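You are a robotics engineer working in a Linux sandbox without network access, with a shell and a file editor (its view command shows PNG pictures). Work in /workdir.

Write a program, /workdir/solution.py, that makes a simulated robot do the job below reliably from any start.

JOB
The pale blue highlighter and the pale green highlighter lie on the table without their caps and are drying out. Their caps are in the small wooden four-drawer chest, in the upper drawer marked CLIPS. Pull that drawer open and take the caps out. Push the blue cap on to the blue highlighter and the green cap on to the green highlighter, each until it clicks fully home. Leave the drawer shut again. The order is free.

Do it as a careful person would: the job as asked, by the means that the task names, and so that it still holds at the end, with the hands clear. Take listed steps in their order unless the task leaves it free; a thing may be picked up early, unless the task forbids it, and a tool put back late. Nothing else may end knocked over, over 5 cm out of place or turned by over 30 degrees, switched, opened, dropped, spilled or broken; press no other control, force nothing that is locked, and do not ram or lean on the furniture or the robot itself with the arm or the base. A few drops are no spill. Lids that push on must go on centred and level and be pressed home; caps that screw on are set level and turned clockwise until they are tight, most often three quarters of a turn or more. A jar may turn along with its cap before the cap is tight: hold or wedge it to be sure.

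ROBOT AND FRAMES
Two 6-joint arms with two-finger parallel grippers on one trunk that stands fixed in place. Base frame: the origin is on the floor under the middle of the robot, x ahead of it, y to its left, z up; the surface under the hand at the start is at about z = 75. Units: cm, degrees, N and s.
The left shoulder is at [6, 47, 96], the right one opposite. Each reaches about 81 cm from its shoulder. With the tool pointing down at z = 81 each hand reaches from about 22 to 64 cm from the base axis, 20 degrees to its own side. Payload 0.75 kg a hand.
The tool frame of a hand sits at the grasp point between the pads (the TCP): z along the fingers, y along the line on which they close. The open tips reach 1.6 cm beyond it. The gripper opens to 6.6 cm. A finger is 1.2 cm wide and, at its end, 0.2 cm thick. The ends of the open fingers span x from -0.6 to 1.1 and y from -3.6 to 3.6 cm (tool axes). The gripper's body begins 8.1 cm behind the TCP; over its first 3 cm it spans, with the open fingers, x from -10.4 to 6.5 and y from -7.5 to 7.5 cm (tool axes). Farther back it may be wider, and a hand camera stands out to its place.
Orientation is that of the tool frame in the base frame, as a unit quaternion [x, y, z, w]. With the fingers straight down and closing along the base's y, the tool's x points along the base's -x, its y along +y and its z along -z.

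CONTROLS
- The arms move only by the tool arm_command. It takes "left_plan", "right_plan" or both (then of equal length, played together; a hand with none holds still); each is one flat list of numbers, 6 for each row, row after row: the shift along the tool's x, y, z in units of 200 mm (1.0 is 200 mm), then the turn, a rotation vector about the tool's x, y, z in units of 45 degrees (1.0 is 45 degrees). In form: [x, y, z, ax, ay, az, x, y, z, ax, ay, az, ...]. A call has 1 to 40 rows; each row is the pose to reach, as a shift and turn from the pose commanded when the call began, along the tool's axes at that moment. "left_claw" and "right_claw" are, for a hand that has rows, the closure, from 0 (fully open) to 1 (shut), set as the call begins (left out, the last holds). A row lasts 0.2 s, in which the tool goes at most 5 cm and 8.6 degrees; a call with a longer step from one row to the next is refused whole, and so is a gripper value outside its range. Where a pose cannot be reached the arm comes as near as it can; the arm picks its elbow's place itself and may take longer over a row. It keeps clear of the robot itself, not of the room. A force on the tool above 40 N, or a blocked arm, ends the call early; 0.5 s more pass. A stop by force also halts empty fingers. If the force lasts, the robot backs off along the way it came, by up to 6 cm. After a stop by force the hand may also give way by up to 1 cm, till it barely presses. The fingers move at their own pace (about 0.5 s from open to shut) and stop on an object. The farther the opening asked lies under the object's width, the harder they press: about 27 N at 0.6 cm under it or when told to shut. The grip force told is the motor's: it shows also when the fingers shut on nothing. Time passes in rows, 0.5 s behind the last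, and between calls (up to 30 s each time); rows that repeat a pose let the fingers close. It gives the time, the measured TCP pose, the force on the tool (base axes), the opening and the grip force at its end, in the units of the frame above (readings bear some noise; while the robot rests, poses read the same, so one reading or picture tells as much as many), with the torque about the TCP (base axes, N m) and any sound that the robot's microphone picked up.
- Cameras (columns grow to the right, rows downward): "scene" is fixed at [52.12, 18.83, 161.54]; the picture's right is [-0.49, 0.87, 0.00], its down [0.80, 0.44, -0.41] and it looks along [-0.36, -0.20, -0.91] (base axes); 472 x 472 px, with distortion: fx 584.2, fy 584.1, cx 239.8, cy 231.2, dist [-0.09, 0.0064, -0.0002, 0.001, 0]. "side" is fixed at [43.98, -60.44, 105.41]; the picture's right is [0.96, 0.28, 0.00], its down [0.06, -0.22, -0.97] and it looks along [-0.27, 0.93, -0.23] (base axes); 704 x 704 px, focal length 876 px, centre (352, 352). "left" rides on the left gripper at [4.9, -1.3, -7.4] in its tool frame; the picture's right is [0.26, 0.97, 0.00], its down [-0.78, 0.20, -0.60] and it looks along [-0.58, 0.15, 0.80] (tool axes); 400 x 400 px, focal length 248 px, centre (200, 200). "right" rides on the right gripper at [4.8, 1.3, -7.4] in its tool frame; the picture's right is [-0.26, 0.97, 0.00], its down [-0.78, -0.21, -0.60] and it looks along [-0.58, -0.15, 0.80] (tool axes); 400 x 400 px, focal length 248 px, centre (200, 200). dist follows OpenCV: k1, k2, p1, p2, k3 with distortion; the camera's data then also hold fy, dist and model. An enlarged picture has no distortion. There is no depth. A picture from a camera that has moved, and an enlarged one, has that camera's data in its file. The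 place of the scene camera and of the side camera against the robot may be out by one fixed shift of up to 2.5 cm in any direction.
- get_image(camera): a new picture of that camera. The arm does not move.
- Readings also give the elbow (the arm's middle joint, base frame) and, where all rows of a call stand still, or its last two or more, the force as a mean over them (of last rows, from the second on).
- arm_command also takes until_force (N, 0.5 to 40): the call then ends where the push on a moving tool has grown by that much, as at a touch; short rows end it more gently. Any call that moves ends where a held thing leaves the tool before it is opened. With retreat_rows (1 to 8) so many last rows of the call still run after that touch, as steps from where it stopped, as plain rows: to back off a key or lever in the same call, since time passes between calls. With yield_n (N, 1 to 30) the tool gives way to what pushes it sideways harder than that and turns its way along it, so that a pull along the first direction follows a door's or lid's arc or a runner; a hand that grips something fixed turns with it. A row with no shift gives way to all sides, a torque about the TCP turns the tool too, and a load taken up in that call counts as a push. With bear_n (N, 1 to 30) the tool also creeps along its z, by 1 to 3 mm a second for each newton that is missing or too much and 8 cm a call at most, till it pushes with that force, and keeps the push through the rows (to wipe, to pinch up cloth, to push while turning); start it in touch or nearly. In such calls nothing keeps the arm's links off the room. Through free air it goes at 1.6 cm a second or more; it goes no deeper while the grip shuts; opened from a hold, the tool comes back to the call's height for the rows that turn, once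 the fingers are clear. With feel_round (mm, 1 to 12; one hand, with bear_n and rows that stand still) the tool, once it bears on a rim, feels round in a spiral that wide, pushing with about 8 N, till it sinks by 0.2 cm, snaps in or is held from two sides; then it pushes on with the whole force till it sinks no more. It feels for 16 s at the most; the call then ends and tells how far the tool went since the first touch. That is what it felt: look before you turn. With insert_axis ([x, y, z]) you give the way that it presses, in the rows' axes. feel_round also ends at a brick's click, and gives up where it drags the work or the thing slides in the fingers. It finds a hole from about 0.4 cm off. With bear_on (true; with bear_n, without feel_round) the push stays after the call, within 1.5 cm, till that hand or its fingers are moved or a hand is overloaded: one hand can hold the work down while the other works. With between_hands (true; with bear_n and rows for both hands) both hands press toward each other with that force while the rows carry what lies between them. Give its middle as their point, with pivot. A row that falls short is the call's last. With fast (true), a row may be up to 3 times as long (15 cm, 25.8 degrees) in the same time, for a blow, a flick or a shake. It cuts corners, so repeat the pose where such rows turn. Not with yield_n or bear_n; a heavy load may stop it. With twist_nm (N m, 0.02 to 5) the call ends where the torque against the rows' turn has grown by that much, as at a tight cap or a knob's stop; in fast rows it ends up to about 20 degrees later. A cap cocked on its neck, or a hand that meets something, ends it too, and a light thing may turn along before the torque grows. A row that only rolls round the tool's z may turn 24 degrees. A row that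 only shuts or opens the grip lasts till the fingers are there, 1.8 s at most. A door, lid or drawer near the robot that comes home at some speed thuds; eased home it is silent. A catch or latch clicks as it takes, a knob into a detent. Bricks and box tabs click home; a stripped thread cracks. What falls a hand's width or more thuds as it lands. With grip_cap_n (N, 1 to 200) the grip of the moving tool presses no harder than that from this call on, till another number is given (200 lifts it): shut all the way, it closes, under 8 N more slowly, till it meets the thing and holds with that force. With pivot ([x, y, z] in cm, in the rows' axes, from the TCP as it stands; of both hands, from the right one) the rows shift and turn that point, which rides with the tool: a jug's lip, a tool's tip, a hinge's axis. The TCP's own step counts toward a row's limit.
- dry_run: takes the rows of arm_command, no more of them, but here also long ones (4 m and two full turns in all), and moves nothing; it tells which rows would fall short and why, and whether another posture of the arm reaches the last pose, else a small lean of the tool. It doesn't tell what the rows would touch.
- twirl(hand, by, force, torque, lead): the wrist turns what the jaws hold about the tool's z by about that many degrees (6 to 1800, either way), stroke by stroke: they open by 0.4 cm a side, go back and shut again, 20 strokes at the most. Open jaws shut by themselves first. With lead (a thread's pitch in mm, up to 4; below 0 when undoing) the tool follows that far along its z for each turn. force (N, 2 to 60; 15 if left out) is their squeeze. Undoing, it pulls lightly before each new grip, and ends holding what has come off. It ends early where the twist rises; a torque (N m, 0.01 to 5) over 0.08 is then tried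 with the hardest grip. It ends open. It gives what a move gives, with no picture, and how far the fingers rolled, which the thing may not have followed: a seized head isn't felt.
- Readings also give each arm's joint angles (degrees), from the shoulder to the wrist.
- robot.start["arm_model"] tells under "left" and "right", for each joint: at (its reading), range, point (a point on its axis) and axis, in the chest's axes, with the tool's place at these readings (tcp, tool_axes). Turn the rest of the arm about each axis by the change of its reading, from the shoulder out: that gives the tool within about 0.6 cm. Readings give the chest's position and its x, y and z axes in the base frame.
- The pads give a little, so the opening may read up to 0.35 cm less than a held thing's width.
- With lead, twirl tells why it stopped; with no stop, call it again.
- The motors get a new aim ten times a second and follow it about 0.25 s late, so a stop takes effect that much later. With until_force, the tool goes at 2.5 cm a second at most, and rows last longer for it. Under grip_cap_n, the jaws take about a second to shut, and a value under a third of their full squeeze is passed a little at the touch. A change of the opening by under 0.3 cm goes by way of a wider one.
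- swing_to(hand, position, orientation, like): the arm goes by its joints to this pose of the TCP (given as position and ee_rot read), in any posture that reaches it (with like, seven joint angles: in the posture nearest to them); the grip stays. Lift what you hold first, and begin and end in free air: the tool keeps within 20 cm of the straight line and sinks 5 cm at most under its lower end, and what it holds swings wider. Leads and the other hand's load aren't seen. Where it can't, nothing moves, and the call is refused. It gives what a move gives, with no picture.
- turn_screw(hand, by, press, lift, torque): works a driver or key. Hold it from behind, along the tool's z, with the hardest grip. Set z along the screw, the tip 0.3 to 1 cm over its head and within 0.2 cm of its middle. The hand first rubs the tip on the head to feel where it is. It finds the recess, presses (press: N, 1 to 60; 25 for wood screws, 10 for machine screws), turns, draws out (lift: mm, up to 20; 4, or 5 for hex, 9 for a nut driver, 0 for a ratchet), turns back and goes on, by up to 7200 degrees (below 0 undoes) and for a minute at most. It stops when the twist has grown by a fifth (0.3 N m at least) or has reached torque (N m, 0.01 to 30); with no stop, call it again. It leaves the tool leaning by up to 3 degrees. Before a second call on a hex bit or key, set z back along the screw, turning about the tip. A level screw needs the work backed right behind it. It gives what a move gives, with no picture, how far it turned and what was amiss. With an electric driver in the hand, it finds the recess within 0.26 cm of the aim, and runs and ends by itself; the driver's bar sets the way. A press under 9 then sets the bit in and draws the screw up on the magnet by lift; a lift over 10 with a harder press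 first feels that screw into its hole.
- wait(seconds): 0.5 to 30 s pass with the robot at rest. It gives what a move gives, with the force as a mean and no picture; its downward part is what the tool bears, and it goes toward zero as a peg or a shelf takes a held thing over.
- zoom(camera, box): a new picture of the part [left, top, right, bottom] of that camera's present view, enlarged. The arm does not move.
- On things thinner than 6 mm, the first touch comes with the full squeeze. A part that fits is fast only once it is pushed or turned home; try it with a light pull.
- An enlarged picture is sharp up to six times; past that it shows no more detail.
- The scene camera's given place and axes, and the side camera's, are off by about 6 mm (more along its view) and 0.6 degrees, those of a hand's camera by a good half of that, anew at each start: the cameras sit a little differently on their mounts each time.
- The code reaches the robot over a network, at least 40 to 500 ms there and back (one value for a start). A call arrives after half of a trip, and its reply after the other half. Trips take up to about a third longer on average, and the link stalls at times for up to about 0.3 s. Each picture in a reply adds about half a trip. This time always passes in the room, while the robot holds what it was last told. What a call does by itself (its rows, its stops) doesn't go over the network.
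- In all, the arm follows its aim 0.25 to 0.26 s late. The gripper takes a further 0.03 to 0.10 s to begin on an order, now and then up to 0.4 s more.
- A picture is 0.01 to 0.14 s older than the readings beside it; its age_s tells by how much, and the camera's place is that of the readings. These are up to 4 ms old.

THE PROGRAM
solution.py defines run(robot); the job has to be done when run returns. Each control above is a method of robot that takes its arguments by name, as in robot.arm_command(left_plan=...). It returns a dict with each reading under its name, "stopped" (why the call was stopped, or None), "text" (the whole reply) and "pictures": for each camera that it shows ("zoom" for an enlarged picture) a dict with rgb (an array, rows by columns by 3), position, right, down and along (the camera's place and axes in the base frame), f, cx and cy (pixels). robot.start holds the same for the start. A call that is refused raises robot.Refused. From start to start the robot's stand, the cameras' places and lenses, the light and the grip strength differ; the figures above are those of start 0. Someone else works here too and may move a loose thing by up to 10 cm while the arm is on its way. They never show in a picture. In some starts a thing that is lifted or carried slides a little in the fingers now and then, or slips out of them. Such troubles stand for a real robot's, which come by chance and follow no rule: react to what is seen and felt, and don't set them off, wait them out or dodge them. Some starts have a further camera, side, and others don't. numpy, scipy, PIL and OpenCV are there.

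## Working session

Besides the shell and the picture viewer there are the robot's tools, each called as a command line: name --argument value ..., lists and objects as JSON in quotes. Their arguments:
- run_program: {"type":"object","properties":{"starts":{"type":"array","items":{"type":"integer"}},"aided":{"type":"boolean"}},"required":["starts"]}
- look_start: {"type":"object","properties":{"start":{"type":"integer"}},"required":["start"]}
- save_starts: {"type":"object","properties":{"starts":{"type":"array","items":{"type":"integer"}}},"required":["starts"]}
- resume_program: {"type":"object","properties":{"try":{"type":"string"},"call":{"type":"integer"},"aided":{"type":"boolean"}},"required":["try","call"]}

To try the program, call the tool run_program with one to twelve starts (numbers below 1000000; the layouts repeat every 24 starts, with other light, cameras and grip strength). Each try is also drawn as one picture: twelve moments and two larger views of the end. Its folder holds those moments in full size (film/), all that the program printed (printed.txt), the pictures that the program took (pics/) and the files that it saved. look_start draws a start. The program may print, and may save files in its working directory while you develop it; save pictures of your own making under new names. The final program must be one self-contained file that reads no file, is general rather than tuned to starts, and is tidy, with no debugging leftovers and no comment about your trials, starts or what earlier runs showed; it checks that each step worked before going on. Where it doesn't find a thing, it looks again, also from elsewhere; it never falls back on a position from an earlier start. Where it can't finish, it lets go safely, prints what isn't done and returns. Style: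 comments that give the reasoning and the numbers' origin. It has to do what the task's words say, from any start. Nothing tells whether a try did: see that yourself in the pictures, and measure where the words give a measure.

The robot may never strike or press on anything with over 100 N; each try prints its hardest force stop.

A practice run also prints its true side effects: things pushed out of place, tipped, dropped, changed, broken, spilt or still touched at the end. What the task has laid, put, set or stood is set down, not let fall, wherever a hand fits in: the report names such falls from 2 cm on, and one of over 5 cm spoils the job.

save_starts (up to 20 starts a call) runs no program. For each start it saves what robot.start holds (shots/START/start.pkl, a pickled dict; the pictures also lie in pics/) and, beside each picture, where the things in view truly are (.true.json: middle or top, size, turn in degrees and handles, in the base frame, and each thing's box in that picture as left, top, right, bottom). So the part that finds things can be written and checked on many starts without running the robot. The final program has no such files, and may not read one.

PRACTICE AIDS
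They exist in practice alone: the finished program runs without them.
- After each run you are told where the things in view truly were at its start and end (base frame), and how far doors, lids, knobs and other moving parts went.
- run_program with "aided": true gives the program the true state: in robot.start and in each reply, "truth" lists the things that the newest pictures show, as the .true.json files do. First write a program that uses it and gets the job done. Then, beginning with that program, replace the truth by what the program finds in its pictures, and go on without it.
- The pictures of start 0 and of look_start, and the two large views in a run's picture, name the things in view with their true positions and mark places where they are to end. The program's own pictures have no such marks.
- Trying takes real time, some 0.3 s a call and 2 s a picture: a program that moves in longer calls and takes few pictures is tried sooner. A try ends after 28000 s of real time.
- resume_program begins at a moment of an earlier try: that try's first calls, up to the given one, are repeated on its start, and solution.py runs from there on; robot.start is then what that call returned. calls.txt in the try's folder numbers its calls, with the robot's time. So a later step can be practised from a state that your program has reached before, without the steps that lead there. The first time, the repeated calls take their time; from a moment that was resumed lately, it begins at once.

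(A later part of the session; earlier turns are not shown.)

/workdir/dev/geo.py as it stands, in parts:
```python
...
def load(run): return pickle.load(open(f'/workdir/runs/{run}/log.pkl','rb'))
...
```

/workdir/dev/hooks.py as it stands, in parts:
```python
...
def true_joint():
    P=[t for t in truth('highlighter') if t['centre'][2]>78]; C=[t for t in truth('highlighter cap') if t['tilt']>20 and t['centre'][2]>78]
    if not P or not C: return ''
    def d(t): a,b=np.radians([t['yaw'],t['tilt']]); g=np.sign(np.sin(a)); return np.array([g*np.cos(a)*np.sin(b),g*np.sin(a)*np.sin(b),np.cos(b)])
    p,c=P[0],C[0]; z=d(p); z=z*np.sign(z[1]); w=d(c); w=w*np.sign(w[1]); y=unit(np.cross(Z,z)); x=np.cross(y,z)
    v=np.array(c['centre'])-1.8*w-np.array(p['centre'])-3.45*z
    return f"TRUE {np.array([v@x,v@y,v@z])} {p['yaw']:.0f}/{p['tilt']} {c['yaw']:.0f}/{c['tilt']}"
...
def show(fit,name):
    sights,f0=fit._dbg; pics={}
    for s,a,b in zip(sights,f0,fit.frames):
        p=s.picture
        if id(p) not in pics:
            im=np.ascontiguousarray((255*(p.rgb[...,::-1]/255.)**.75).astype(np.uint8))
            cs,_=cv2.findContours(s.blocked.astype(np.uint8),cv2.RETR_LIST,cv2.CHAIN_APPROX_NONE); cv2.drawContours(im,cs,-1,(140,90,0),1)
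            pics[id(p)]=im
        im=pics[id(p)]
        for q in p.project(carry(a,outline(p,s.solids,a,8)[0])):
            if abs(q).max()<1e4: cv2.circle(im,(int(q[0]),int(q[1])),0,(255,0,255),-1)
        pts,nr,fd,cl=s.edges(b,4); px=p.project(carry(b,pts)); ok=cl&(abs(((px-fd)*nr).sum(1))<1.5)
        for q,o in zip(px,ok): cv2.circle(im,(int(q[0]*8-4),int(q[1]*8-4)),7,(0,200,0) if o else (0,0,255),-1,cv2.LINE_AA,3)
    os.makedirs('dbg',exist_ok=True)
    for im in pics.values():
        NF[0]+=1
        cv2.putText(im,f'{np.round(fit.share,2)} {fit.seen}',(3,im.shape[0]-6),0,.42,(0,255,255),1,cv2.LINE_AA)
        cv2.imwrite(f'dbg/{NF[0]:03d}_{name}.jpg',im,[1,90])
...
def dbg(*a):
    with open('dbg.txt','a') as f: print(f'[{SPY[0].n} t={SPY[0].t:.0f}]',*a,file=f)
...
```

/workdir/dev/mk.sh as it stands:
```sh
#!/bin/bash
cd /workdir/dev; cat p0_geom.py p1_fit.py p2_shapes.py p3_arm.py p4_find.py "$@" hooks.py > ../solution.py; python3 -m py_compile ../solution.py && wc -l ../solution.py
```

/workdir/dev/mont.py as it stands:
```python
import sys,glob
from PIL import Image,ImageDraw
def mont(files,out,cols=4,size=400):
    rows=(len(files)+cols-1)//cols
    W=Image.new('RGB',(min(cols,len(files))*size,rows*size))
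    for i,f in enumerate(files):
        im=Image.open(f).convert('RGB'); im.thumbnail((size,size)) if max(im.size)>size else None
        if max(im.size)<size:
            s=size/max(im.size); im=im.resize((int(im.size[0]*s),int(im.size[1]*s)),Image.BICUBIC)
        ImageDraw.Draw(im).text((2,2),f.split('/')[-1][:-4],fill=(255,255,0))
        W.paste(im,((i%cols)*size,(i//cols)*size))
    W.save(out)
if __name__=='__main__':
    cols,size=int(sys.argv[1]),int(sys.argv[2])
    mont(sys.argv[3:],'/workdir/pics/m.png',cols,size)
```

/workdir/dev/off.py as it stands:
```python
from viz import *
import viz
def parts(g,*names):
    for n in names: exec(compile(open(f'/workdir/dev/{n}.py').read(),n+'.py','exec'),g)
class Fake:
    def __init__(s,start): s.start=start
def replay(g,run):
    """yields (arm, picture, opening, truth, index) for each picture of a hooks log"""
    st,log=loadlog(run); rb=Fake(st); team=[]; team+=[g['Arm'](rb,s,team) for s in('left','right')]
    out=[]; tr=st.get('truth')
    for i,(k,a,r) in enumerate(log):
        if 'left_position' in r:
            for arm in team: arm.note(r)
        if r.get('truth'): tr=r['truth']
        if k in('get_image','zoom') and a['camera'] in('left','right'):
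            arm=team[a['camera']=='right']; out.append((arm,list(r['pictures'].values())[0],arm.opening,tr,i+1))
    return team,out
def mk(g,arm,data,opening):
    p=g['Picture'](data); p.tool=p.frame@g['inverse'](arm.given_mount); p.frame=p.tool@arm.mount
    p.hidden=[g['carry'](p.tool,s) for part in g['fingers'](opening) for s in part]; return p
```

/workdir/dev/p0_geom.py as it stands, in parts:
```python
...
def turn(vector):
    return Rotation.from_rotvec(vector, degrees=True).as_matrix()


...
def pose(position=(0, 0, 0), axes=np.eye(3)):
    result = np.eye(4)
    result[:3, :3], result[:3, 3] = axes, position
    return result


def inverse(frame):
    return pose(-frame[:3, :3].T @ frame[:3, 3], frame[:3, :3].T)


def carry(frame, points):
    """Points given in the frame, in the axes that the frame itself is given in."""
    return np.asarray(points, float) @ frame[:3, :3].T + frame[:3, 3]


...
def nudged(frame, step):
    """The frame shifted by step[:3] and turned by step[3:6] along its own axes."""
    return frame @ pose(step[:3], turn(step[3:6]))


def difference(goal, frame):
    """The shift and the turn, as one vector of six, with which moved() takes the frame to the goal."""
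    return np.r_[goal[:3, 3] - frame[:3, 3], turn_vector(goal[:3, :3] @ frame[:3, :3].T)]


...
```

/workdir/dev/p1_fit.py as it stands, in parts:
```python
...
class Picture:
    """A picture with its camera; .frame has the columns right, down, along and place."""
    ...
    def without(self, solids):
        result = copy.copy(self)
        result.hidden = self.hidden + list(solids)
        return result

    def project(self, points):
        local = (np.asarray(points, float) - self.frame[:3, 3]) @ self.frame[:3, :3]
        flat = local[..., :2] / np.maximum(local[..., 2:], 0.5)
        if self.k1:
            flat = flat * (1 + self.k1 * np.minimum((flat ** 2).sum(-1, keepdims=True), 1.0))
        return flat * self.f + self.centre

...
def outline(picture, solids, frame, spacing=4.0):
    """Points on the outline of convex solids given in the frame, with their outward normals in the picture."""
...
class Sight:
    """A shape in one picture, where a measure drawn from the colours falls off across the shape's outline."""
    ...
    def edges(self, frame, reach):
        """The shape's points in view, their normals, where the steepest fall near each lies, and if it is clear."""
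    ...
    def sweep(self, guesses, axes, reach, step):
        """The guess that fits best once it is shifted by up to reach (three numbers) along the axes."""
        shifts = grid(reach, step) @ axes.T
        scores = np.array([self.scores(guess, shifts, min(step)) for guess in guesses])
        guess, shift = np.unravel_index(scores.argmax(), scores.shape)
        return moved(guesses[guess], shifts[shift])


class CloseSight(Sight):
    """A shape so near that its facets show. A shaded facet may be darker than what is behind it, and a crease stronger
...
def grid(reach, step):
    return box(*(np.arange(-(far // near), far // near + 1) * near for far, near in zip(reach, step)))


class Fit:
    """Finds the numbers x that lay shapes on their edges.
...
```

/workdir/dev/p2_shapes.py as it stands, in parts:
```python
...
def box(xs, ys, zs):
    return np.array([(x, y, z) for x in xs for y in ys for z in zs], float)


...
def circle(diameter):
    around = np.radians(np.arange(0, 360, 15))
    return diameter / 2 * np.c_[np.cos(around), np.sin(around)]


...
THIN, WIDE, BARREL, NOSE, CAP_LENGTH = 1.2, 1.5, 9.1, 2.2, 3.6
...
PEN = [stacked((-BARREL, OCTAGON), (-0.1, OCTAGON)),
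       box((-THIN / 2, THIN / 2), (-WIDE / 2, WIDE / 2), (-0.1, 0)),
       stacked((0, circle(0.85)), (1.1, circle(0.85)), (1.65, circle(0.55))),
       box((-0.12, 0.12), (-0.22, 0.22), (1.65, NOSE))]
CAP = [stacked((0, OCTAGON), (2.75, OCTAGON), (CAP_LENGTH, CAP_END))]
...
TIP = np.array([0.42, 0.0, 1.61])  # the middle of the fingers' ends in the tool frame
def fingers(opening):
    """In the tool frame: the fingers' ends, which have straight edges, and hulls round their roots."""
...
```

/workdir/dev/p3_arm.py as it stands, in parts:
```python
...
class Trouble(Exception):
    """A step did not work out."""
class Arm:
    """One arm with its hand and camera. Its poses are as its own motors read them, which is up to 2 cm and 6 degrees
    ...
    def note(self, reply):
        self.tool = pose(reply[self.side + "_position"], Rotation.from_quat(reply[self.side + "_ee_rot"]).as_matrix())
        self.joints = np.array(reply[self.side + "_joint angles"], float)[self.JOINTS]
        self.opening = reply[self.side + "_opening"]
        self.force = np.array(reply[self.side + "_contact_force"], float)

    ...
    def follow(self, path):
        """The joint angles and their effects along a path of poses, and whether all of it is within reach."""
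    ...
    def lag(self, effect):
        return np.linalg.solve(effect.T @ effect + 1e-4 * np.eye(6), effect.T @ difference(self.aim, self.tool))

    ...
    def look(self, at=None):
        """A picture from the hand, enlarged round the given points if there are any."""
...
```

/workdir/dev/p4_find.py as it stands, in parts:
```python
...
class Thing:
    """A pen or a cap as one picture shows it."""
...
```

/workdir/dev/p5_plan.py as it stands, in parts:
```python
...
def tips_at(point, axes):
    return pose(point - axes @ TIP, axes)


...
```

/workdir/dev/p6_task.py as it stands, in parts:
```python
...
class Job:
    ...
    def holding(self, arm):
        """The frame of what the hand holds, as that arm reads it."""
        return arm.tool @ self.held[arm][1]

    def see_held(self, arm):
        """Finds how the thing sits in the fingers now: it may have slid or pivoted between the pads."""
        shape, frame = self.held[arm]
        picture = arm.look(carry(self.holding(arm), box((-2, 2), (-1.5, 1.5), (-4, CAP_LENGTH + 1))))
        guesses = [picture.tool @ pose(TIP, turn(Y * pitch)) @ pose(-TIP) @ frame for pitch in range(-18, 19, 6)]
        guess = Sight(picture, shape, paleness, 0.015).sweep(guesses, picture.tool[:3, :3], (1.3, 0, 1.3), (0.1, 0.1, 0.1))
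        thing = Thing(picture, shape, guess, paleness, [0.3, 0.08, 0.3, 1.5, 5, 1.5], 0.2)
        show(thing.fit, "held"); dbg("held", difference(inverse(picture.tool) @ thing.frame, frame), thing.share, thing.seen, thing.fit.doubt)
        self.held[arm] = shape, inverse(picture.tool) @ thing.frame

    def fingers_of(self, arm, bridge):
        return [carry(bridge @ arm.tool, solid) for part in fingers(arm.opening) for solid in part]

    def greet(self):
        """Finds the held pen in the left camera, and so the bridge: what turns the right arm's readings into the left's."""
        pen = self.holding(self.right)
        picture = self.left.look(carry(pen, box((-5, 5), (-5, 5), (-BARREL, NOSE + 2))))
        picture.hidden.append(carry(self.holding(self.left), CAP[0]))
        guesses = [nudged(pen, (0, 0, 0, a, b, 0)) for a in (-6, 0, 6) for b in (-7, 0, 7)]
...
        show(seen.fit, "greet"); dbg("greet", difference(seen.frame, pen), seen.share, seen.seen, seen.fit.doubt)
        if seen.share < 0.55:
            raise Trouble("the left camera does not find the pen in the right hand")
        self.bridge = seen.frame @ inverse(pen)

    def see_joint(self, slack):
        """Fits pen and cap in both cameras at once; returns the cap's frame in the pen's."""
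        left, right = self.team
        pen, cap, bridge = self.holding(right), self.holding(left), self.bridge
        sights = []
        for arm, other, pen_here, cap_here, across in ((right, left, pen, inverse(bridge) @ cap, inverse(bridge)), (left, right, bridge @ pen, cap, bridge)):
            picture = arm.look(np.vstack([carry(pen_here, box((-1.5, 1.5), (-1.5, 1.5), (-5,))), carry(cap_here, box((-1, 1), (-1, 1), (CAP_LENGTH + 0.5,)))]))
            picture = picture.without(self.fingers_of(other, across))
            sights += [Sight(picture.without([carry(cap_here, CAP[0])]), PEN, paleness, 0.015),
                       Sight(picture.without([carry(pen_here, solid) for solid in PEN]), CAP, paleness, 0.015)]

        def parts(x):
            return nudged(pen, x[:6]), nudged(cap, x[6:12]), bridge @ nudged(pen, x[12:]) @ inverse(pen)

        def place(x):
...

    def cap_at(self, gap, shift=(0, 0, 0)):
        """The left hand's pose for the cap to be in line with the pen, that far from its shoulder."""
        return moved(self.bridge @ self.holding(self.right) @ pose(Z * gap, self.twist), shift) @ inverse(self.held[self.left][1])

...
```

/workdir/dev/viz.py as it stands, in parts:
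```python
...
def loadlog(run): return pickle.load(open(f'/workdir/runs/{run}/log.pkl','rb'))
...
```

View /workdir/pics/m.png

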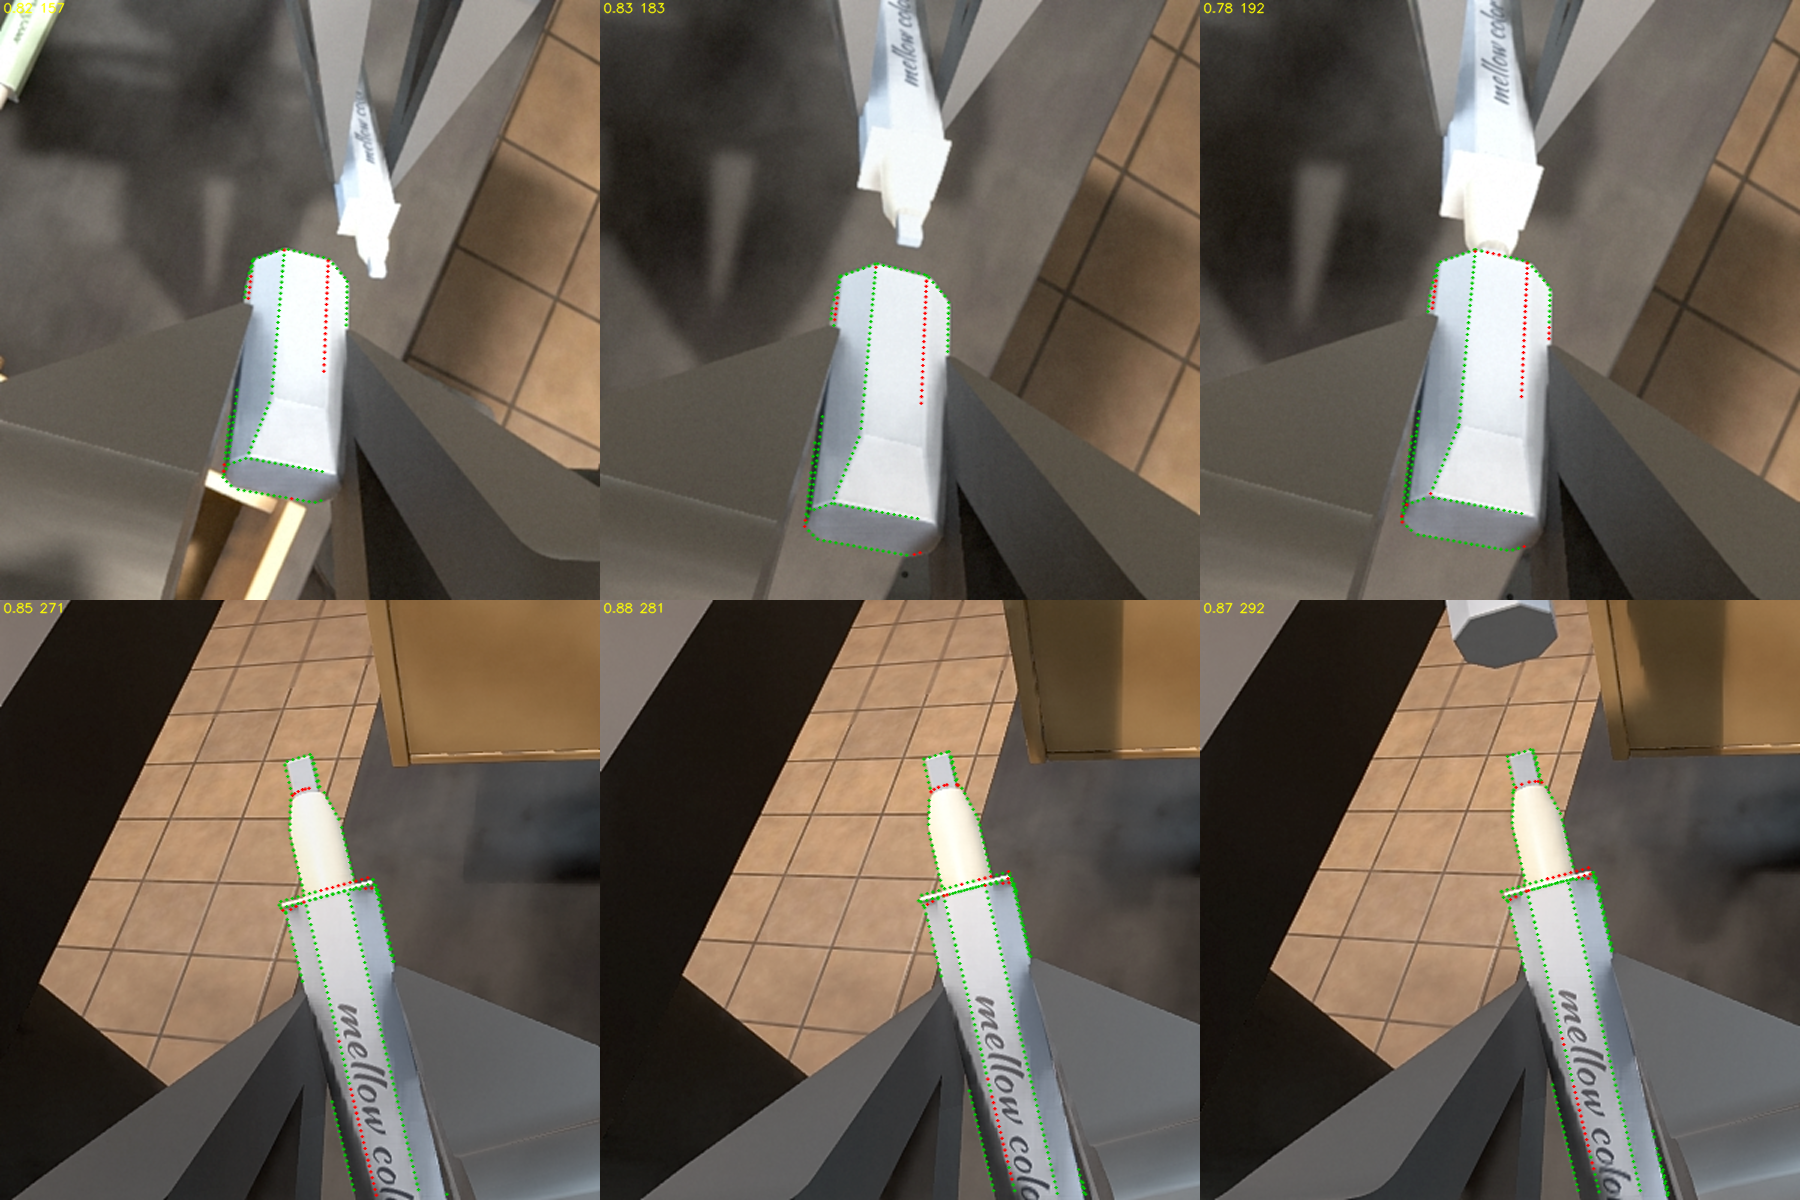

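```bash
cd /workdir/dev; python3 - <<'E'
s=open('p6_task.py').read()
a=s.index("    def see_held"); b=s.index("    def cap_at")
s=s[:a]+'''    def see_held(self, arm):
        """Finds how the thing sits in the fingers now: it may have slid or pivoted between the pads."""
        shape, frame = self.held[arm]
        picture = arm.look(carry(self.holding(arm), box((-2, 2), (-1.5, 1.5), (-4, CAP_LENGTH + 1))))
        sight = CloseSight(picture, shape)
        guesses = [picture.tool @ pose(TIP, turn(Y * pitch)) @ pose(-TIP) @ frame for pitch in range(-18, 19, 3)]
        guess = sight.sweep(guesses, picture.tool[:3, :3], (1.3, 0.07, 1.3), (0.06, 0.06, 0.06))
        fit = Fit([sight], lambda x: [nudged(guess, x)], [0.3, 0.1, 0.3, 2, 5, 2], (6, 4, 3, 3))
        show(fit, "held"); dbg("held", difference(inverse(picture.tool) @ fit.frames[0], frame), fit.share, fit.seen)
        self.held[arm] = shape, inverse(picture.tool) @ fit.frames[0]

    def fingers_of(self, arm, bridge):
        return [carry(bridge @ arm.tool, solid) for part in fingers(arm.opening) for solid in part]

    def greet(self):
        """Finds the held pen in the left camera, and so the bridge: what turns the right arm's readings into the left's."""
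        pen = self.holding(self.right)
        picture = self.left.look(carry(pen, box((-5, 5), (-5, 5), (-BARREL, NOSE + 2))))
        picture.hidden.append(carry(self.holding(self.left), CAP[0]))
        guesses = [nudged(pen, (0, 0, 0, a, b, 0)) for a in (-6, 0, 6) for b in (-7, 0, 7)]
        guess = Sight(picture, PEN, paleness, 0.02).sweep(guesses, picture.frame[:3, :3], (4.5, 4.5, 4), (0.2, 0.2, 2))
        seen = Thing(picture.without(self.fingers_of(self.right, guess @ inverse(pen))), PEN, guess, paleness, [1.5, 1.5, 1.5, 5, 5, 4], 0.5)
        show(seen.fit, "greet"); dbg("greet", difference(seen.frame, pen), seen.share, seen.seen, seen.fit.doubt)
        if seen.share < 0.55:
            raise Trouble("the left camera does not find the pen in the right hand")
        self.bridge = seen.frame @ inverse(pen)

    def see_joint(self, slack):
        """Fits pen and cap in both cameras at once; returns the cap's frame in the pen's."""
        left, right = self.team
        pen, cap, bridge = self.holding(right), self.holding(left), self.bridge
        sights = []
        for arm, other, pen_here, cap_here, across in ((right, left, pen, inverse(bridge) @ cap, inverse(bridge)), (left, right, bridge @ pen, cap, bridge)):
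            picture = arm.look(np.vstack([carry(pen_here, box((-1.5, 1.5), (-1.5, 1.5), (-4,))), carry(cap_here, box((-1, 1), (-1, 1), (CAP_LENGTH + 0.5,)))]))
            picture = picture.without(self.fingers_of(other, across))
            sights += [CloseSight(picture.without([carry(cap_here, CAP[0])]), PEN),
                       CloseSight(picture.without([carry(pen_here, solid) for solid in PEN[2:]]), CAP)]
        step = max(slack / 14, 0.04)
        shifts = grid([slack] * 3, [step] * 3)
        scores = sights[1].scores(inverse(bridge) @ cap, -shifts @ bridge[:3, :3], step) + sights[2].scores(bridge @ pen, shifts, step)
        bridge = pose(shifts[scores.argmax()]) @ bridge

        def parts(x):
            return nudged(pen, x[:6]), nudged(cap, x[6:12]), bridge @ nudged(pen, x[12:]) @ inverse(pen)

        def place(x):
            new_pen, new_cap, new_bridge = parts(x)
            return [new_pen, inverse(new_bridge) @ new_cap, new_bridge @ new_pen, new_cap]

        fit = Fit(sights, place, [0.1, 0.05, 0.1, 1, 1.5, 1] * 2 + [0.3, 0.3, 0.3, 3, 3, 3], (7, 5, 4, 3, 3))
        pen, cap, self.bridge = parts(fit.x)
        self.held = {right: (PEN, inverse(right.tool) @ pen), left: (CAP, inverse(left.tool) @ cap)}
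        joint = inverse(self.bridge @ pen) @ cap
        show(fit, "joint"); dbg("joint", difference(joint, pose(axes=self.twist)), fit.share, fit.seen, "s", shifts[scores.argmax()], fit.x[12:], true_joint())
        return joint

'''+s[b:]
open('p6_task.py','w').write(s)
# one picture per camera in the debug output
s=open('hooks.py').read()
s=s.replace("id(p)","id(p.rgb)").replace("            cs,_=cv2.findContours(s.blocked.astype(np.uint8),cv2.RETR_LIST,cv2.CHAIN_APPROX_NONE); cv2.drawContours(im,cs,-1,(140,90,0),1)\n","")
s=s.replace("        for q in p.project(carry(a,outline(p,s.solids,a,8)[0])):\n            if abs(q).max()<1e4: cv2.circle(im,(int(q[0]),int(q[1])),0,(255,0,255),-1)\n","")
s=s.replace("int(q[1]*8-4)),7,","int(q[1]*8-4)),5,").replace("s.edges(b,4)","s.edges(b,3)")
open('hooks.py','w').write(s)
E
cat > rp.py <<'E'
"""replays a hooks log: pictures are served in order, arm readings follow"""
from off import *
import os,shutil
def setup(G,run,*extra):
    parts(G,'p0_geom','p1_fit','p2_shapes','p3_arm','p4_find','p5_plan','p6_task',*extra); G.setdefault('run',None); parts(G,'hooks')
    st,log=loadlog(run); os.makedirs('/tmp/rp',exist_ok=True); os.chdir('/tmp/rp'); shutil.rmtree('dbg',ignore_errors=True)
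    class Rb:
        start=st; n=0
        def seek(s,n):
            for k,a,r in log[:n-1]:
                if 'left_position' in r:
                    for arm in j.team: arm.note(r)
            s.n=n-1
        def _pic(s,camera,**kw):
            while not(log[s.n][0] in('zoom','get_image') and log[s.n][1]['camera']==camera): s.n+=1
            r=log[s.n][2]; s.n+=1
            if r.get('truth'): G['TRUTH']['now']=r['truth']
            d=list(r['pictures'].values())[0]; return {'pictures':{'zoom':d,camera:d}}
        zoom=get_image=_pic
    rb=Rb(); j=G['Job'](rb); G['dbg']=lambda *a: print(rb.n,' '.join(' '.join(map(str,a)).split()))
    return j,rb,log
E
cat > t13.py <<'E'
from rp import *
G=globals(); j,rb,log=setup(G,'016_start2'); L,R=j.team
_,_,L.mount,R.mount,j.chest,j.out,_,j.twist,*_=pickle.load(open('/workdir/runs/016_start2/state.pkl','rb'))
j.held={R:(PEN,inverse(tips_at(Z*-1.6,turn(Z*180)@turn(-Y*60)))),L:(CAP,inverse(tips_at(Z*1.8,turn(X*180)@turn(-Y*20))))}
rb.seek(72); j.see_held(L); j.see_held(R); j.greet()
for n,s in ((77,1),(83,.6),(87,.5),(93,.5),(97,.5),(100,.5),(104,.4),(120,.5),(140,.5)):
    rb.seek(n); t=time.time(); j.see_joint(s)
print(time.time()-t)
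E
python3 t13.py; cd ..; python3 dev/mont.py 4 450 /tmp/rp/dbg/00[4-9]* /tmp/rp/dbg/01[0-5]*
```

```text
72 held [-0.1 0. -0.39 0.79 2.19 -1.88] [0.82] [159]
73 held [ 0.26 -0.02 -0.02 2.1 -1.53 0.44] [0.85] [275]
74 greet [-3.12 0.53 -2.79 1.16 -4.53 5.99] 0.9666666666666667 30 [0.41 0.22 0.6 1.48 2.65 3.42]
78 joint [-1.17 -0.92 5.33 5.7 4.56 1.98] [0.7 0. 0.66 0.81] [296 0 173 178] s [ 0. -0.43 0.21] [-0.04 -0.14 0.22 -0.4 0.47 -0.71] TRUE [-0.97 -0.6 5.15] -70/57 104/60
84 joint [-0.84 -0.27 3.39 3.66 3.42 -1.35] [0.8 0.9 0.58 0.82] [294 59 166 179] s [0.04 0.21 0.56] [-0.03 0.04 0.06 0.84 2.14 2.78] TRUE [-0.8 -0.16 3.58] -70/57 104/60
88 joint [-1.01 -0.15 2.89 3.73 0.58 -0.89] [0.85 0.95 0.67 0.81] [292 94 187 166] s [0.04 0. 0.04] [ 0.03 -0.01 0.05 0.07 0.73 -0.04] TRUE [-0.86 0.01 3.08] -70/57 104/59
94 joint [-0.33 -0.02 2.58 2.92 -0.52 -0.64] [0.82 0.96 0.71 0.79] [287 107 184 163] s [0. 0. 0.04] [-0.01 -0.01 -0. -0.13 0.04 0.16] TRUE [-0.14 0.08 2.67] -70/57 105/58
98 joint [-0.37 -0.09 2.03 1.14 0.84 -0.38] [0.85 0.95 0.72 0.81] [268 112 189 165] s [-0.04 -0.04 0.04] [ 0.06 -0.01 -0.03 0.14 0.36 -0.26] TRUE [-0.14 0.02 2.22] -70/57 104/60
101 joint [-0.39 0. 2. 0.53 1.95 -0.03] [0.82 0.96 0.63 0.8 ] [261 111 212 162] s [-0.08 -0.08 -0.04] [ 0.04 0.03 -0. 0.11 0.37 0.19] TRUE [-0.3 0.21 2.16] -71/58 105/61
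105 joint [-0.45 0.05 1.99 0. 2.58 -0.02] [0.83 0.97 0.64 0.81] [269 114 185 167] s [-0.08 0.04 -0.12] [-0.03 -0.02 0.01 0.05 -0.25 -0.05] TRUE [-0.3 0.21 2.16] -71/58 105/61
121 joint [-0.44 0.18 1.95 -2.17 4.36 -1.03] [0.75 0.85 0.73 0.69] [273 116 236 157] s [-0.08 -0.04 0. ] [ 0.07 0.02 0.01 0.58 -1.49 0.62] TRUE [-0.4 0.21 2.15] -71/59 105/61
141 joint [-0.56 0.27 1.96 -2.53 2.45 -0.39] [0.8 0.97 0.74 0.74] [276 118 182 154] s [-0.16 -0.04 -0.04] [ 0.02 0.03 0. -0.26 1.55 -0.31] TRUE [-0.53 0.29 2.14] -72/60 105/62
0.6413214206695557
```

View /workdir/pics/m.png

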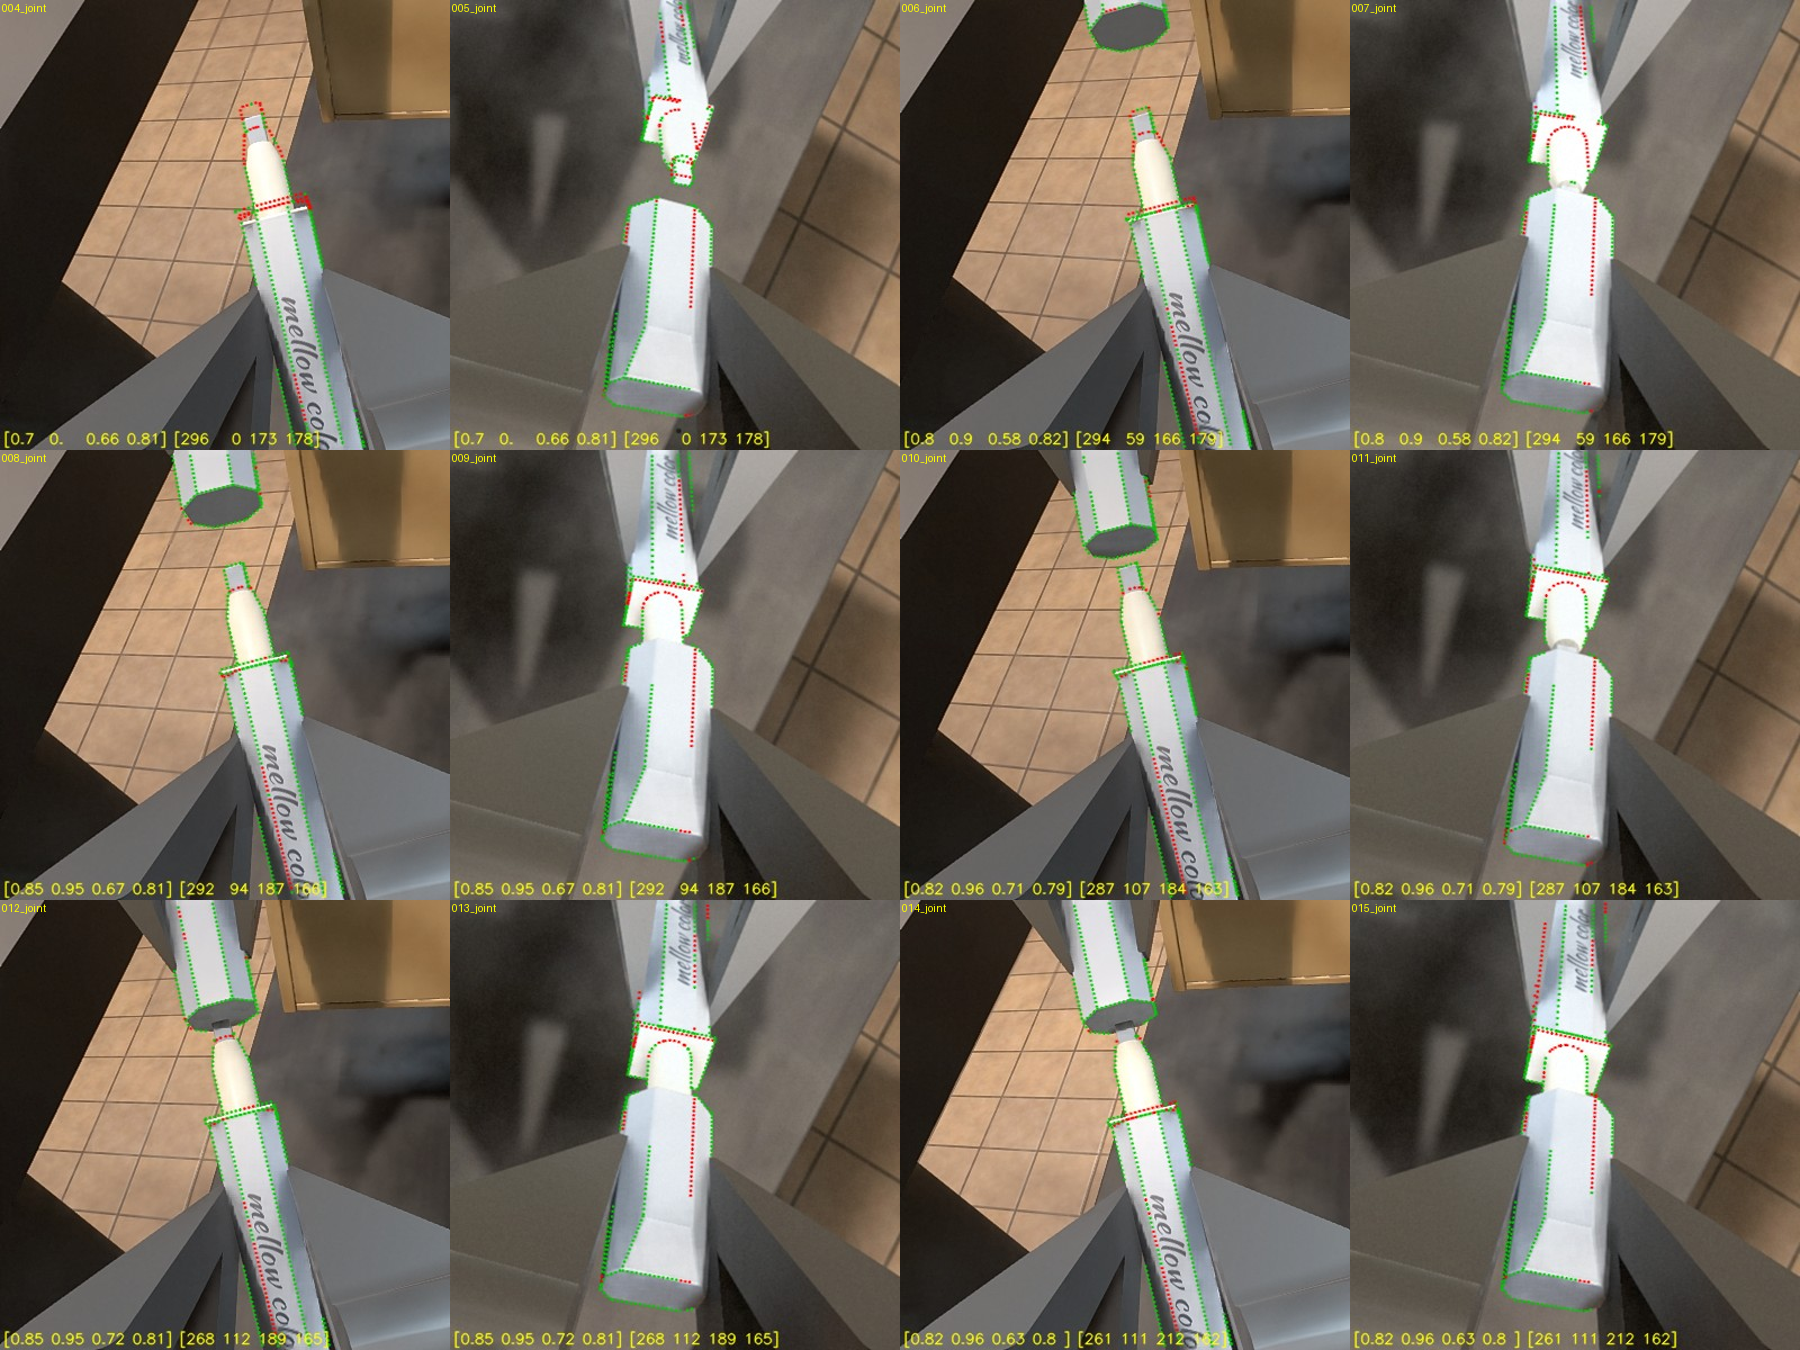

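```bash
cd /workdir/dev; cat > t14.py <<'E'
from off import *
G=globals(); parts(G,'p0_geom','p1_fit','p2_shapes','p3_arm','p4_find','p5_plan')
st,log=loadlog('016_start2'); rb=Fake(st); team=[]; team+=[Arm(rb,s,team) for s in('left','right')]
for i,(k,a,r) in enumerate(log[:105]):
    if 'left_position' in r:
        old=[x.tool for x in team]
        for arm in team: arm.note(r)
        if i>65: print(i+1,'L' if 'left_plan' in a else 'R',[difference(x.tool,o)[:3] for x,o in zip(team,old)])
    if k in('get_image','zoom') and a['camera'] in('left','right') and i>40:
        arm=team[a['camera']=='right']; p=mk(G,arm,list(r['pictures'].values())[0],1)
        print('   pic',i+1,a['camera'],difference(p.tool,arm.tool))
E
python3 t14.py
```

```text
   pic 43 left [-0.06 -0.   -0.01 -0.02  0.06 -0.13]
   pic 45 left [-0.08 -0.01 -0.03 -0.06  0.03 -0.1 ]
   pic 47 left [-0.1  -0.   -0.01 -0.02  0.1  -0.18]
   pic 49 left [-0.09 -0.    0.   -0.07 -0.01 -0.01]
   pic 54 right [-0.1  -0.3  -0.06  0.01 -0.1  -0.04]
   pic 57 right [-0.08 -0.29 -0.1   0.   -0.06 -0.02]
   pic 59 right [-0.11 -0.31 -0.08 -0.05 -0.07  0.11]
   pic 61 right [-0.12 -0.26 -0.09 -0.08 -0.02  0.05]
   pic 63 right [-0.11 -0.31 -0.1  -0.07 -0.04  0.12]
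   pic 65 right [-0.12 -0.26 -0.09 -0.05  0.02  0.06]
67 R [array([ 0.  , -0.01,  0.04]), array([-0.16, -0.13,  7.52])]
68 R [array([-0.01,  0.01,  0.04]), array([-2.21,  2.77,  2.69])]
69 R [array([0.  , 0.  , 0.02]), array([-0.15,  0.2 , -0.21])]
70 L [array([-4.53, -6.1 ,  1.33]), array([0.02, 0.11, 0.04])]
71 L [array([-0.07, -0.13,  0.14]), array([0.  , 0.01, 0.  ])]
   pic 72 left [-0.02  0.03 -0.02  0.08 -0.01  0.01]
   pic 73 right [-0.07 -0.24 -0.19 -0.13 -0.04 -0.01]
   pic 74 left [-0.01 -0.    0.07  0.01 -0.08  0.01]
75 L [array([-2.62, -1.39, -4.57]), array([-0.01,  0.03, -0.01])]
76 L [array([-0.1 , -0.04, -0.09]), array([ 0.  ,  0.  , -0.01])]
   pic 77 right [-0.07 -0.24 -0.2  -0.11 -0.03  0.05]
   pic 78 left [-0.02  0.03 -0.01  0.05  0.04 -0.04]
79 L [array([-0.01, -1.35, -0.99]), array([-0.01,  0.01, -0.01])]
80 L [array([-0.17,  0.15, -0.19]), array([ 0.01,  0.  , -0.02])]
81 L [array([ 0.31, -0.08,  0.22]), array([-0.01,  0.  , -0.01])]
82 L [array([-0.18,  0.  , -0.1 ]), array([0., 0., 0.])]
   pic 83 right [-0.07 -0.21 -0.19 -0.02 -0.06  0.04]
   pic 84 left [-0.05  0.07 -0.    0.09 -0.01 -0.02]
85 L [array([-0.05, -0.41, -0.17]), array([ 0.  ,  0.  , -0.02])]
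86 L [array([ 0.12, -0.05, -0.04]), array([-0.01,  0.01,  0.  ])]
   pic 87 right [-0.08 -0.22 -0.19 -0.03 -0.04  0.07]
   pic 88 left [-0.03  0.03  0.01  0.02  0.02 -0.08]
89 L [array([ 0.14, -0.33, -0.14]), array([ 0.  ,  0.  , -0.02])]
90 L [array([-0.29,  0.25, -0.42]), array([-0.01,  0.02,  0.  ])]
91 L [array([ 0.14, -0.24,  0.18]), array([0., 0., 0.])]
92 L [array([-0.16,  0.3 , -0.33]), array([ 0.  ,  0.  , -0.01])]
   pic 93 right [-0.08 -0.23 -0.21 -0.05 -0.02  0.1 ]
   pic 94 left [-0.06  0.06 -0.02  0.11 -0.02 -0.01]
96 L [array([ 0.32, -0.63, -0.41]), array([ 0.18, -0.21, -0.08])]
   pic 97 right [-0.08 -0.23 -0.23 -0.01 -0.08 -0.02]
   pic 98 left [-0.04  0.05 -0.07  0.16  0.02 -0.1 ]
99 L [array([ 0.34, -0.58, -0.44]), array([ 0.42, -0.58, -0.33])]
   pic 100 right [-0.04 -0.25 -0.22 -0.04 -0.1  -0.05]
   pic 101 left [-0.02 -0.01 -0.03  0.1   0.01  0.05]
102 L [array([ 0.16, -0.24, -0.21]), array([ 0.18, -0.21, -0.23])]
103 L [array([ 0.01, -0.04, -0.02]), array([ 0.  , -0.03, -0.04])]
   pic 104 right [-0.03 -0.23 -0.19  0.02 -0.03  0.06]
   pic 105 left [-0.02  0.04 -0.03  0.13  0.    0.01]
```

```bash
cd /workdir/dev; cat > t14.py <<'E'
from off import *
G=globals(); parts(G,'p0_geom','p1_fit','p2_shapes','p3_arm','p4_find','p5_plan')
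import os
for run in ('016_start2',)+tuple(os.path.basename(x) for x in glob.glob('/workdir/runs/01[012]*'))[:5]:
  st,log=loadlog(run); rb=Fake(st); team=[]; team+=[Arm(rb,s,team) for s in('left','right')]
  M={'left':[],'right':[]}
  for i,(k,a,r) in enumerate(log):
    if 'left_position' in r:
        for arm in team: arm.note(r)
    if k in('get_image','zoom') and a['camera'] in('left','right'):
        arm=team[a['camera']=='right']; p=Picture(list(r['pictures'].values())[0]); M[arm.side].append(difference(inverse(arm.tool)@p.frame,pose(axes=arm.given_mount[:3,:3])))
  for arm in team:
    if M[arm.side]: print(run,arm.side,arm.given_mount[:3,3],np.median(M[arm.side],0),np.std(M[arm.side],0))
E
python3 t14.py
```

```text
016_start2 left [ 4.87 -1.26 -7.37] [ 4.86 -1.26 -7.38  0.01 -0.07  0.02] [0.04 0.04 0.03 0.06 0.04 0.05]
016_start2 right [ 5.02  1.22 -7.3 ] [ 4.75  1.12 -7.4  -0.01 -0.04 -0.06] [0.08 0.02 0.02 0.05 0.04 0.03]
010_start6 left [ 4.85 -1.22 -7.37] [ 4.88 -1.24 -7.36 -0.01 -0.09  0.  ] [0.01 0.01 0.01 0.04 0.04 0.04]
010_start6 right [ 4.96  1.46 -7.33] [ 4.95  1.2  -7.26 -0.06  0.14  0.04] [0.02 0.13 0.03 0.04 0.08 0.04]
012_start2 left [ 4.87 -1.26 -7.37] [ 4.93 -1.28 -7.37  0.02 -0.07  0.08] [0.03 0.02 0.01 0.06 0.03 0.04]
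012_start2 right [ 5.02  1.22 -7.3 ] [ 5.02  1.18 -7.35 -0.07 -0.01 -0.07] [0.01 0.   0.01 0.01 0.03 0.01]
010_start4 left [ 4.83 -1.24 -7.35] [ 4.83 -1.26 -7.33  0.02 -0.08  0.05] [0.03 0.02 0.   0.04 0.02 0.06]
010_start4 right [ 4.87  1.44 -7.3 ] [ 4.97  1.29 -7.26  0.04  0.03 -0.03] [0.05 0.08 0.03 0.06 0.08 0.03]
011_start1 left [ 4.56 -1.28 -6.99] [ 4.6  -1.24 -7.02  0.05 -0.03  0.07] [0.02 0.04 0.02 0.04 0.1  0.06]
011_start1 right [ 4.64  1.28 -7.29] [ 4.69  1.25 -7.26 -0.03 -0.08  0.03] [0.01 0.01 0.01 0.01 0.   0.02]
010_start2 left [ 4.87 -1.26 -7.37] [ 4.91 -1.27 -7.38  0.01 -0.03  0.  ] [0.02 0.01 0.01 0.02 0.03 0.02]
010_start2 right [ 5.02  1.22 -7.3 ] [ 4.75  1.15 -7.35 -0.02 -0.03 -0.12] [0.13 0.04 0.02 0.05 0.06 0.06]
```

```bash
cd /workdir/dev; cat > t15.py <<'E'
from off import *
G=globals(); parts(G,'p0_geom','p1_fit','p2_shapes','p3_arm','p4_find','p5_plan')
run,side,lo,hi=sys.argv[1],sys.argv[2],int(sys.argv[3]),int(sys.argv[4])
st,log=loadlog(run); rb=Fake(st); team=[]; team+=[Arm(rb,s,team) for s in('left','right')]
A=team[side=='right']; prev=None
for i,(k,a,r) in enumerate(log[:hi]):
    if 'left_position' in r:
        j0=A.joints
        for arm in team: arm.note(r)
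        if side+'_plan' in a:
            row=np.array(a[side+'_plan'][-6:]); A.aim=A.aim@pose(row[:3]*20,turn(row[3:]*45))
            if r['stopped']: A.aim=A.tool
            q,eff=A.follow([A.tool])[0][0]; lag=A.lag(eff)
            if i+1>=lo: print(i+1,'dq',q-prev,'lag',lag)
            prev=q
print(eff[:3])
E
python3 t15.py 016_start2 left 70 92;python3 t15.py 014_start2 left 79 101; python3 t15.py 016_start2 right 55 69
```

```text
70 dq [  1.4    0.19  -0.72  29.42  -2.87 173.35] lag [ 0.32 -1.61  0.51 -0.1  -0.6   0.52]
71 dq [ 0.4  -0.17 -0.04 -0.88 -0.38  1.58] lag [ 0.05 -1.52 -0.46  0.26 -0.29  0.03]
75 dq [  4.19   1.89   8.42   8.34 -13.86  -5.15] lag [ 0.2   0.61  0.4   0.33 -0.25 -0.  ]
76 dq [ 0.26  0.15 -0.32 -1.57  0.36  1.8 ] lag [ 0.09  0.59 -0.35  1.17 -0.03 -1.03]
79 dq [ 1.37  2.26 -0.5   2.42 -3.9  -1.33] lag [ 0.15  0.56 -0.39  0.44 -0.3  -0.38]
80 dq [ 0.14  0.02 -0.04 -1.76  0.6   1.58] lag [ 0.07  0.52 -0.39  0.63 -0.1  -0.48]
81 dq [-0.35 -0.04  0.05  2.04 -0.6  -2.01] lag [ 0.03 -1.43 -0.45 -0.35 -0.38  0.58]
82 dq [ 0.42  0.03 -0.22 -2.67  0.3   2.89] lag [ 0.18 -1.46 -0.28  0.48  0.12 -0.41]
85 dq [ 0.74  0.89 -1.84 -5.46  1.38  5.79] lag [-0.04  0.71 -0.51  1.18  0.18 -1.02]
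86 dq [-0.32  0.27 -0.3   1.32  0.38 -1.21] lag [-0.23  0.62 -0.45  0.92 -0.13 -0.8 ]
89 dq [ 0.66  0.4  -0.16 -2.41 -1.62  2.67] lag [ 0.11  0.71 -0.28  0.24 -0.17  0.14]
90 dq [ 0.07  0.12  0.25 -0.53  0.71  1.01] lag [ 0.08  0.68  0.41  0.5   0.15 -0.33]
91 dq [-0.01  0.11 -0.29  0.64 -0.38 -0.74] lag [ 0.06  0.53 -0.34  0.5  -0.22 -0.45]
92 dq [-0.05 -0.02  0.42 -0.33  0.34  0.31] lag [ 0.08 -1.47  0.4   0.03  0.14 -0.08]
[[-0.8  -0.06 -0.31 -0.08 -0.27 -0.  ]
 [-0.45  0.09  0.47 -0.1   0.14 -0.  ]
 [-0.   -0.92 -0.64  0.05 -0.16  0.  ]]
79 dq [  0.4    5.32 -17.99  36.11  15.5  180.66] lag [ 0.24 -1.8   0.71  0.34 -0.59  0.42]
80 dq [ 0.23 -0.26 -0.01 -0.09  0.23  0.68] lag [ 0.11 -1.77  0.68  0.51 -0.04 -0.04]
82 dq [ 3.66  5.34  0.3  -2.97 -3.09  4.17] lag [ 0.24  0.73 -0.63 -0.01 -0.03  0.2 ]
83 dq [ 0.21  0.58 -0.42 -0.29  0.73  0.22] lag [ 0.15  0.64 -0.59  0.16  0.35  0.22]
84 dq [-0.09  0.05 -0.32  0.14  0.02  0.45] lag [-0.14 -1.48 -0.24  0.58 -0.39 -0.2 ]
85 dq [-0.   -0.1   0.12  0.05 -0.45 -0.23] lag [-0.13 -1.51  0.6   0.55 -0.14 -0.4 ]
88 dq [ 1.37  0.79  1.49 -0.51 -4.96  0.66] lag [ 0.18  0.46  0.6   0.3  -0.28  0.15]
89 dq [ 0.05  0.03  0.11  0.11 -0.26  0.32] lag [ 0.16  0.4   0.49  0.71 -0.16 -0.04]
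90 dq [ 0.02 -0.02 -0.11  0.08  0.34  0.01] lag [ 0.11 -1.59 -0.36  0.64  0.15 -0.62]
91 dq [-0.01 -0.03 -0.22 -0.28 -0.46 -0.35] lag [-0.16 -1.59 -0.15  0.53 -0.15 -0.47]
94 dq [-0.02  0.89 -0.1   1.29 -0.91 -1.11] lag [-0.1   0.52 -0.06  0.81 -0.15 -0.44]
95 dq [ 0.02  0.28 -0.   -0.03  0.   -0.12] lag [ 0.17  0.34  0.69  0.31 -0.14 -0.29]
96 dq [ 0.01 -0.01  0.17 -0.12  0.15  0.25] lag [ 0.19 -1.84  0.63  0.33 -0.29 -0.14]
97 dq [ 0.05 -0.1  -0.23 -0.2  -0.03 -0.38] lag [ 0.16 -1.9  -0.17  0.56 -0.39 -0.27]
100 dq [ 0.16  0.31 -1.49 -1.55  1.77  2.45] lag [ 0.15  0.47 -0.28  0.46  0.05  0.25]
101 dq [ 0.02  0.28 -0.01 -0.   -0.28  0.49] lag [-0.22  0.55 -0.37  0.99 -0.31 -0.13]
[[-0.87 -0.01 -0.26 -0.16 -0.28 -0.  ]
 [-0.47  0.02  0.36 -0.17  0.18 -0.  ]
 [-0.   -0.98 -0.64  0.13 -0.1   0.  ]]
55 dq [ 10.27  -2.11  25.01  11.79 -28.39  -3.64] lag [ 0.26  0.53  0.95  0.69 -1.   -0.77]
56 dq [ 0.05  0.08  0.96  0.76 -0.88 -0.91] lag [ 0.2   0.61  0.65  0.38 -0.76 -0.68]
58 dq [-2.44  2.47  4.62  7.42 -7.11 -7.1 ] lag [-0.24  0.64  0.78  1.09 -0.73 -1.2 ]
60 dq [ -1.8    3.2    1.58  11.29  -2.98 -12.19] lag [-0.2   0.62  0.35 -0.22 -0.29 -0.01]
62 dq [-0.65  3.35 -0.67  4.89 -1.59 -5.87] lag [-0.2   0.76 -0.42  0.1  -0.15 -0.23]
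64 dq [-0.15  0.18 -0.24 -1.15  0.29  1.06] lag [-0.28  0.82 -0.26 -0.26  0.36  0.13]
66 dq [-0.23  0.12 -0.18  0.01  0.4  -0.11] lag [-0.05  0.71 -0.08 -0.28 -0.04  0.24]
67 dq [ -0.12  -9.88  -1.1  -15.56   8.09  17.61] lag [ 0.07 -1.74 -0.23 -0.4  -0.1   0.43]
68 dq [ -6.73   6.04   3.65  48.19  22.48 -60.14] lag [-0.14  0.84 -0.38  0.38  0.41 -0.53]
69 dq [ 0.17  0.64 -0.15  0.7   0.54 -0.73] lag [ 0.08  0.79 -0.38  0.05  0.38 -0.35]
[[-0.71 -0.12 -0.45  0.18 -0.27 -0.  ]
 [ 0.54 -0.08 -0.3   0.12  0.05 -0.  ]
 [ 0.   -0.84 -0.47  0.19  0.22 -0.  ]]
```

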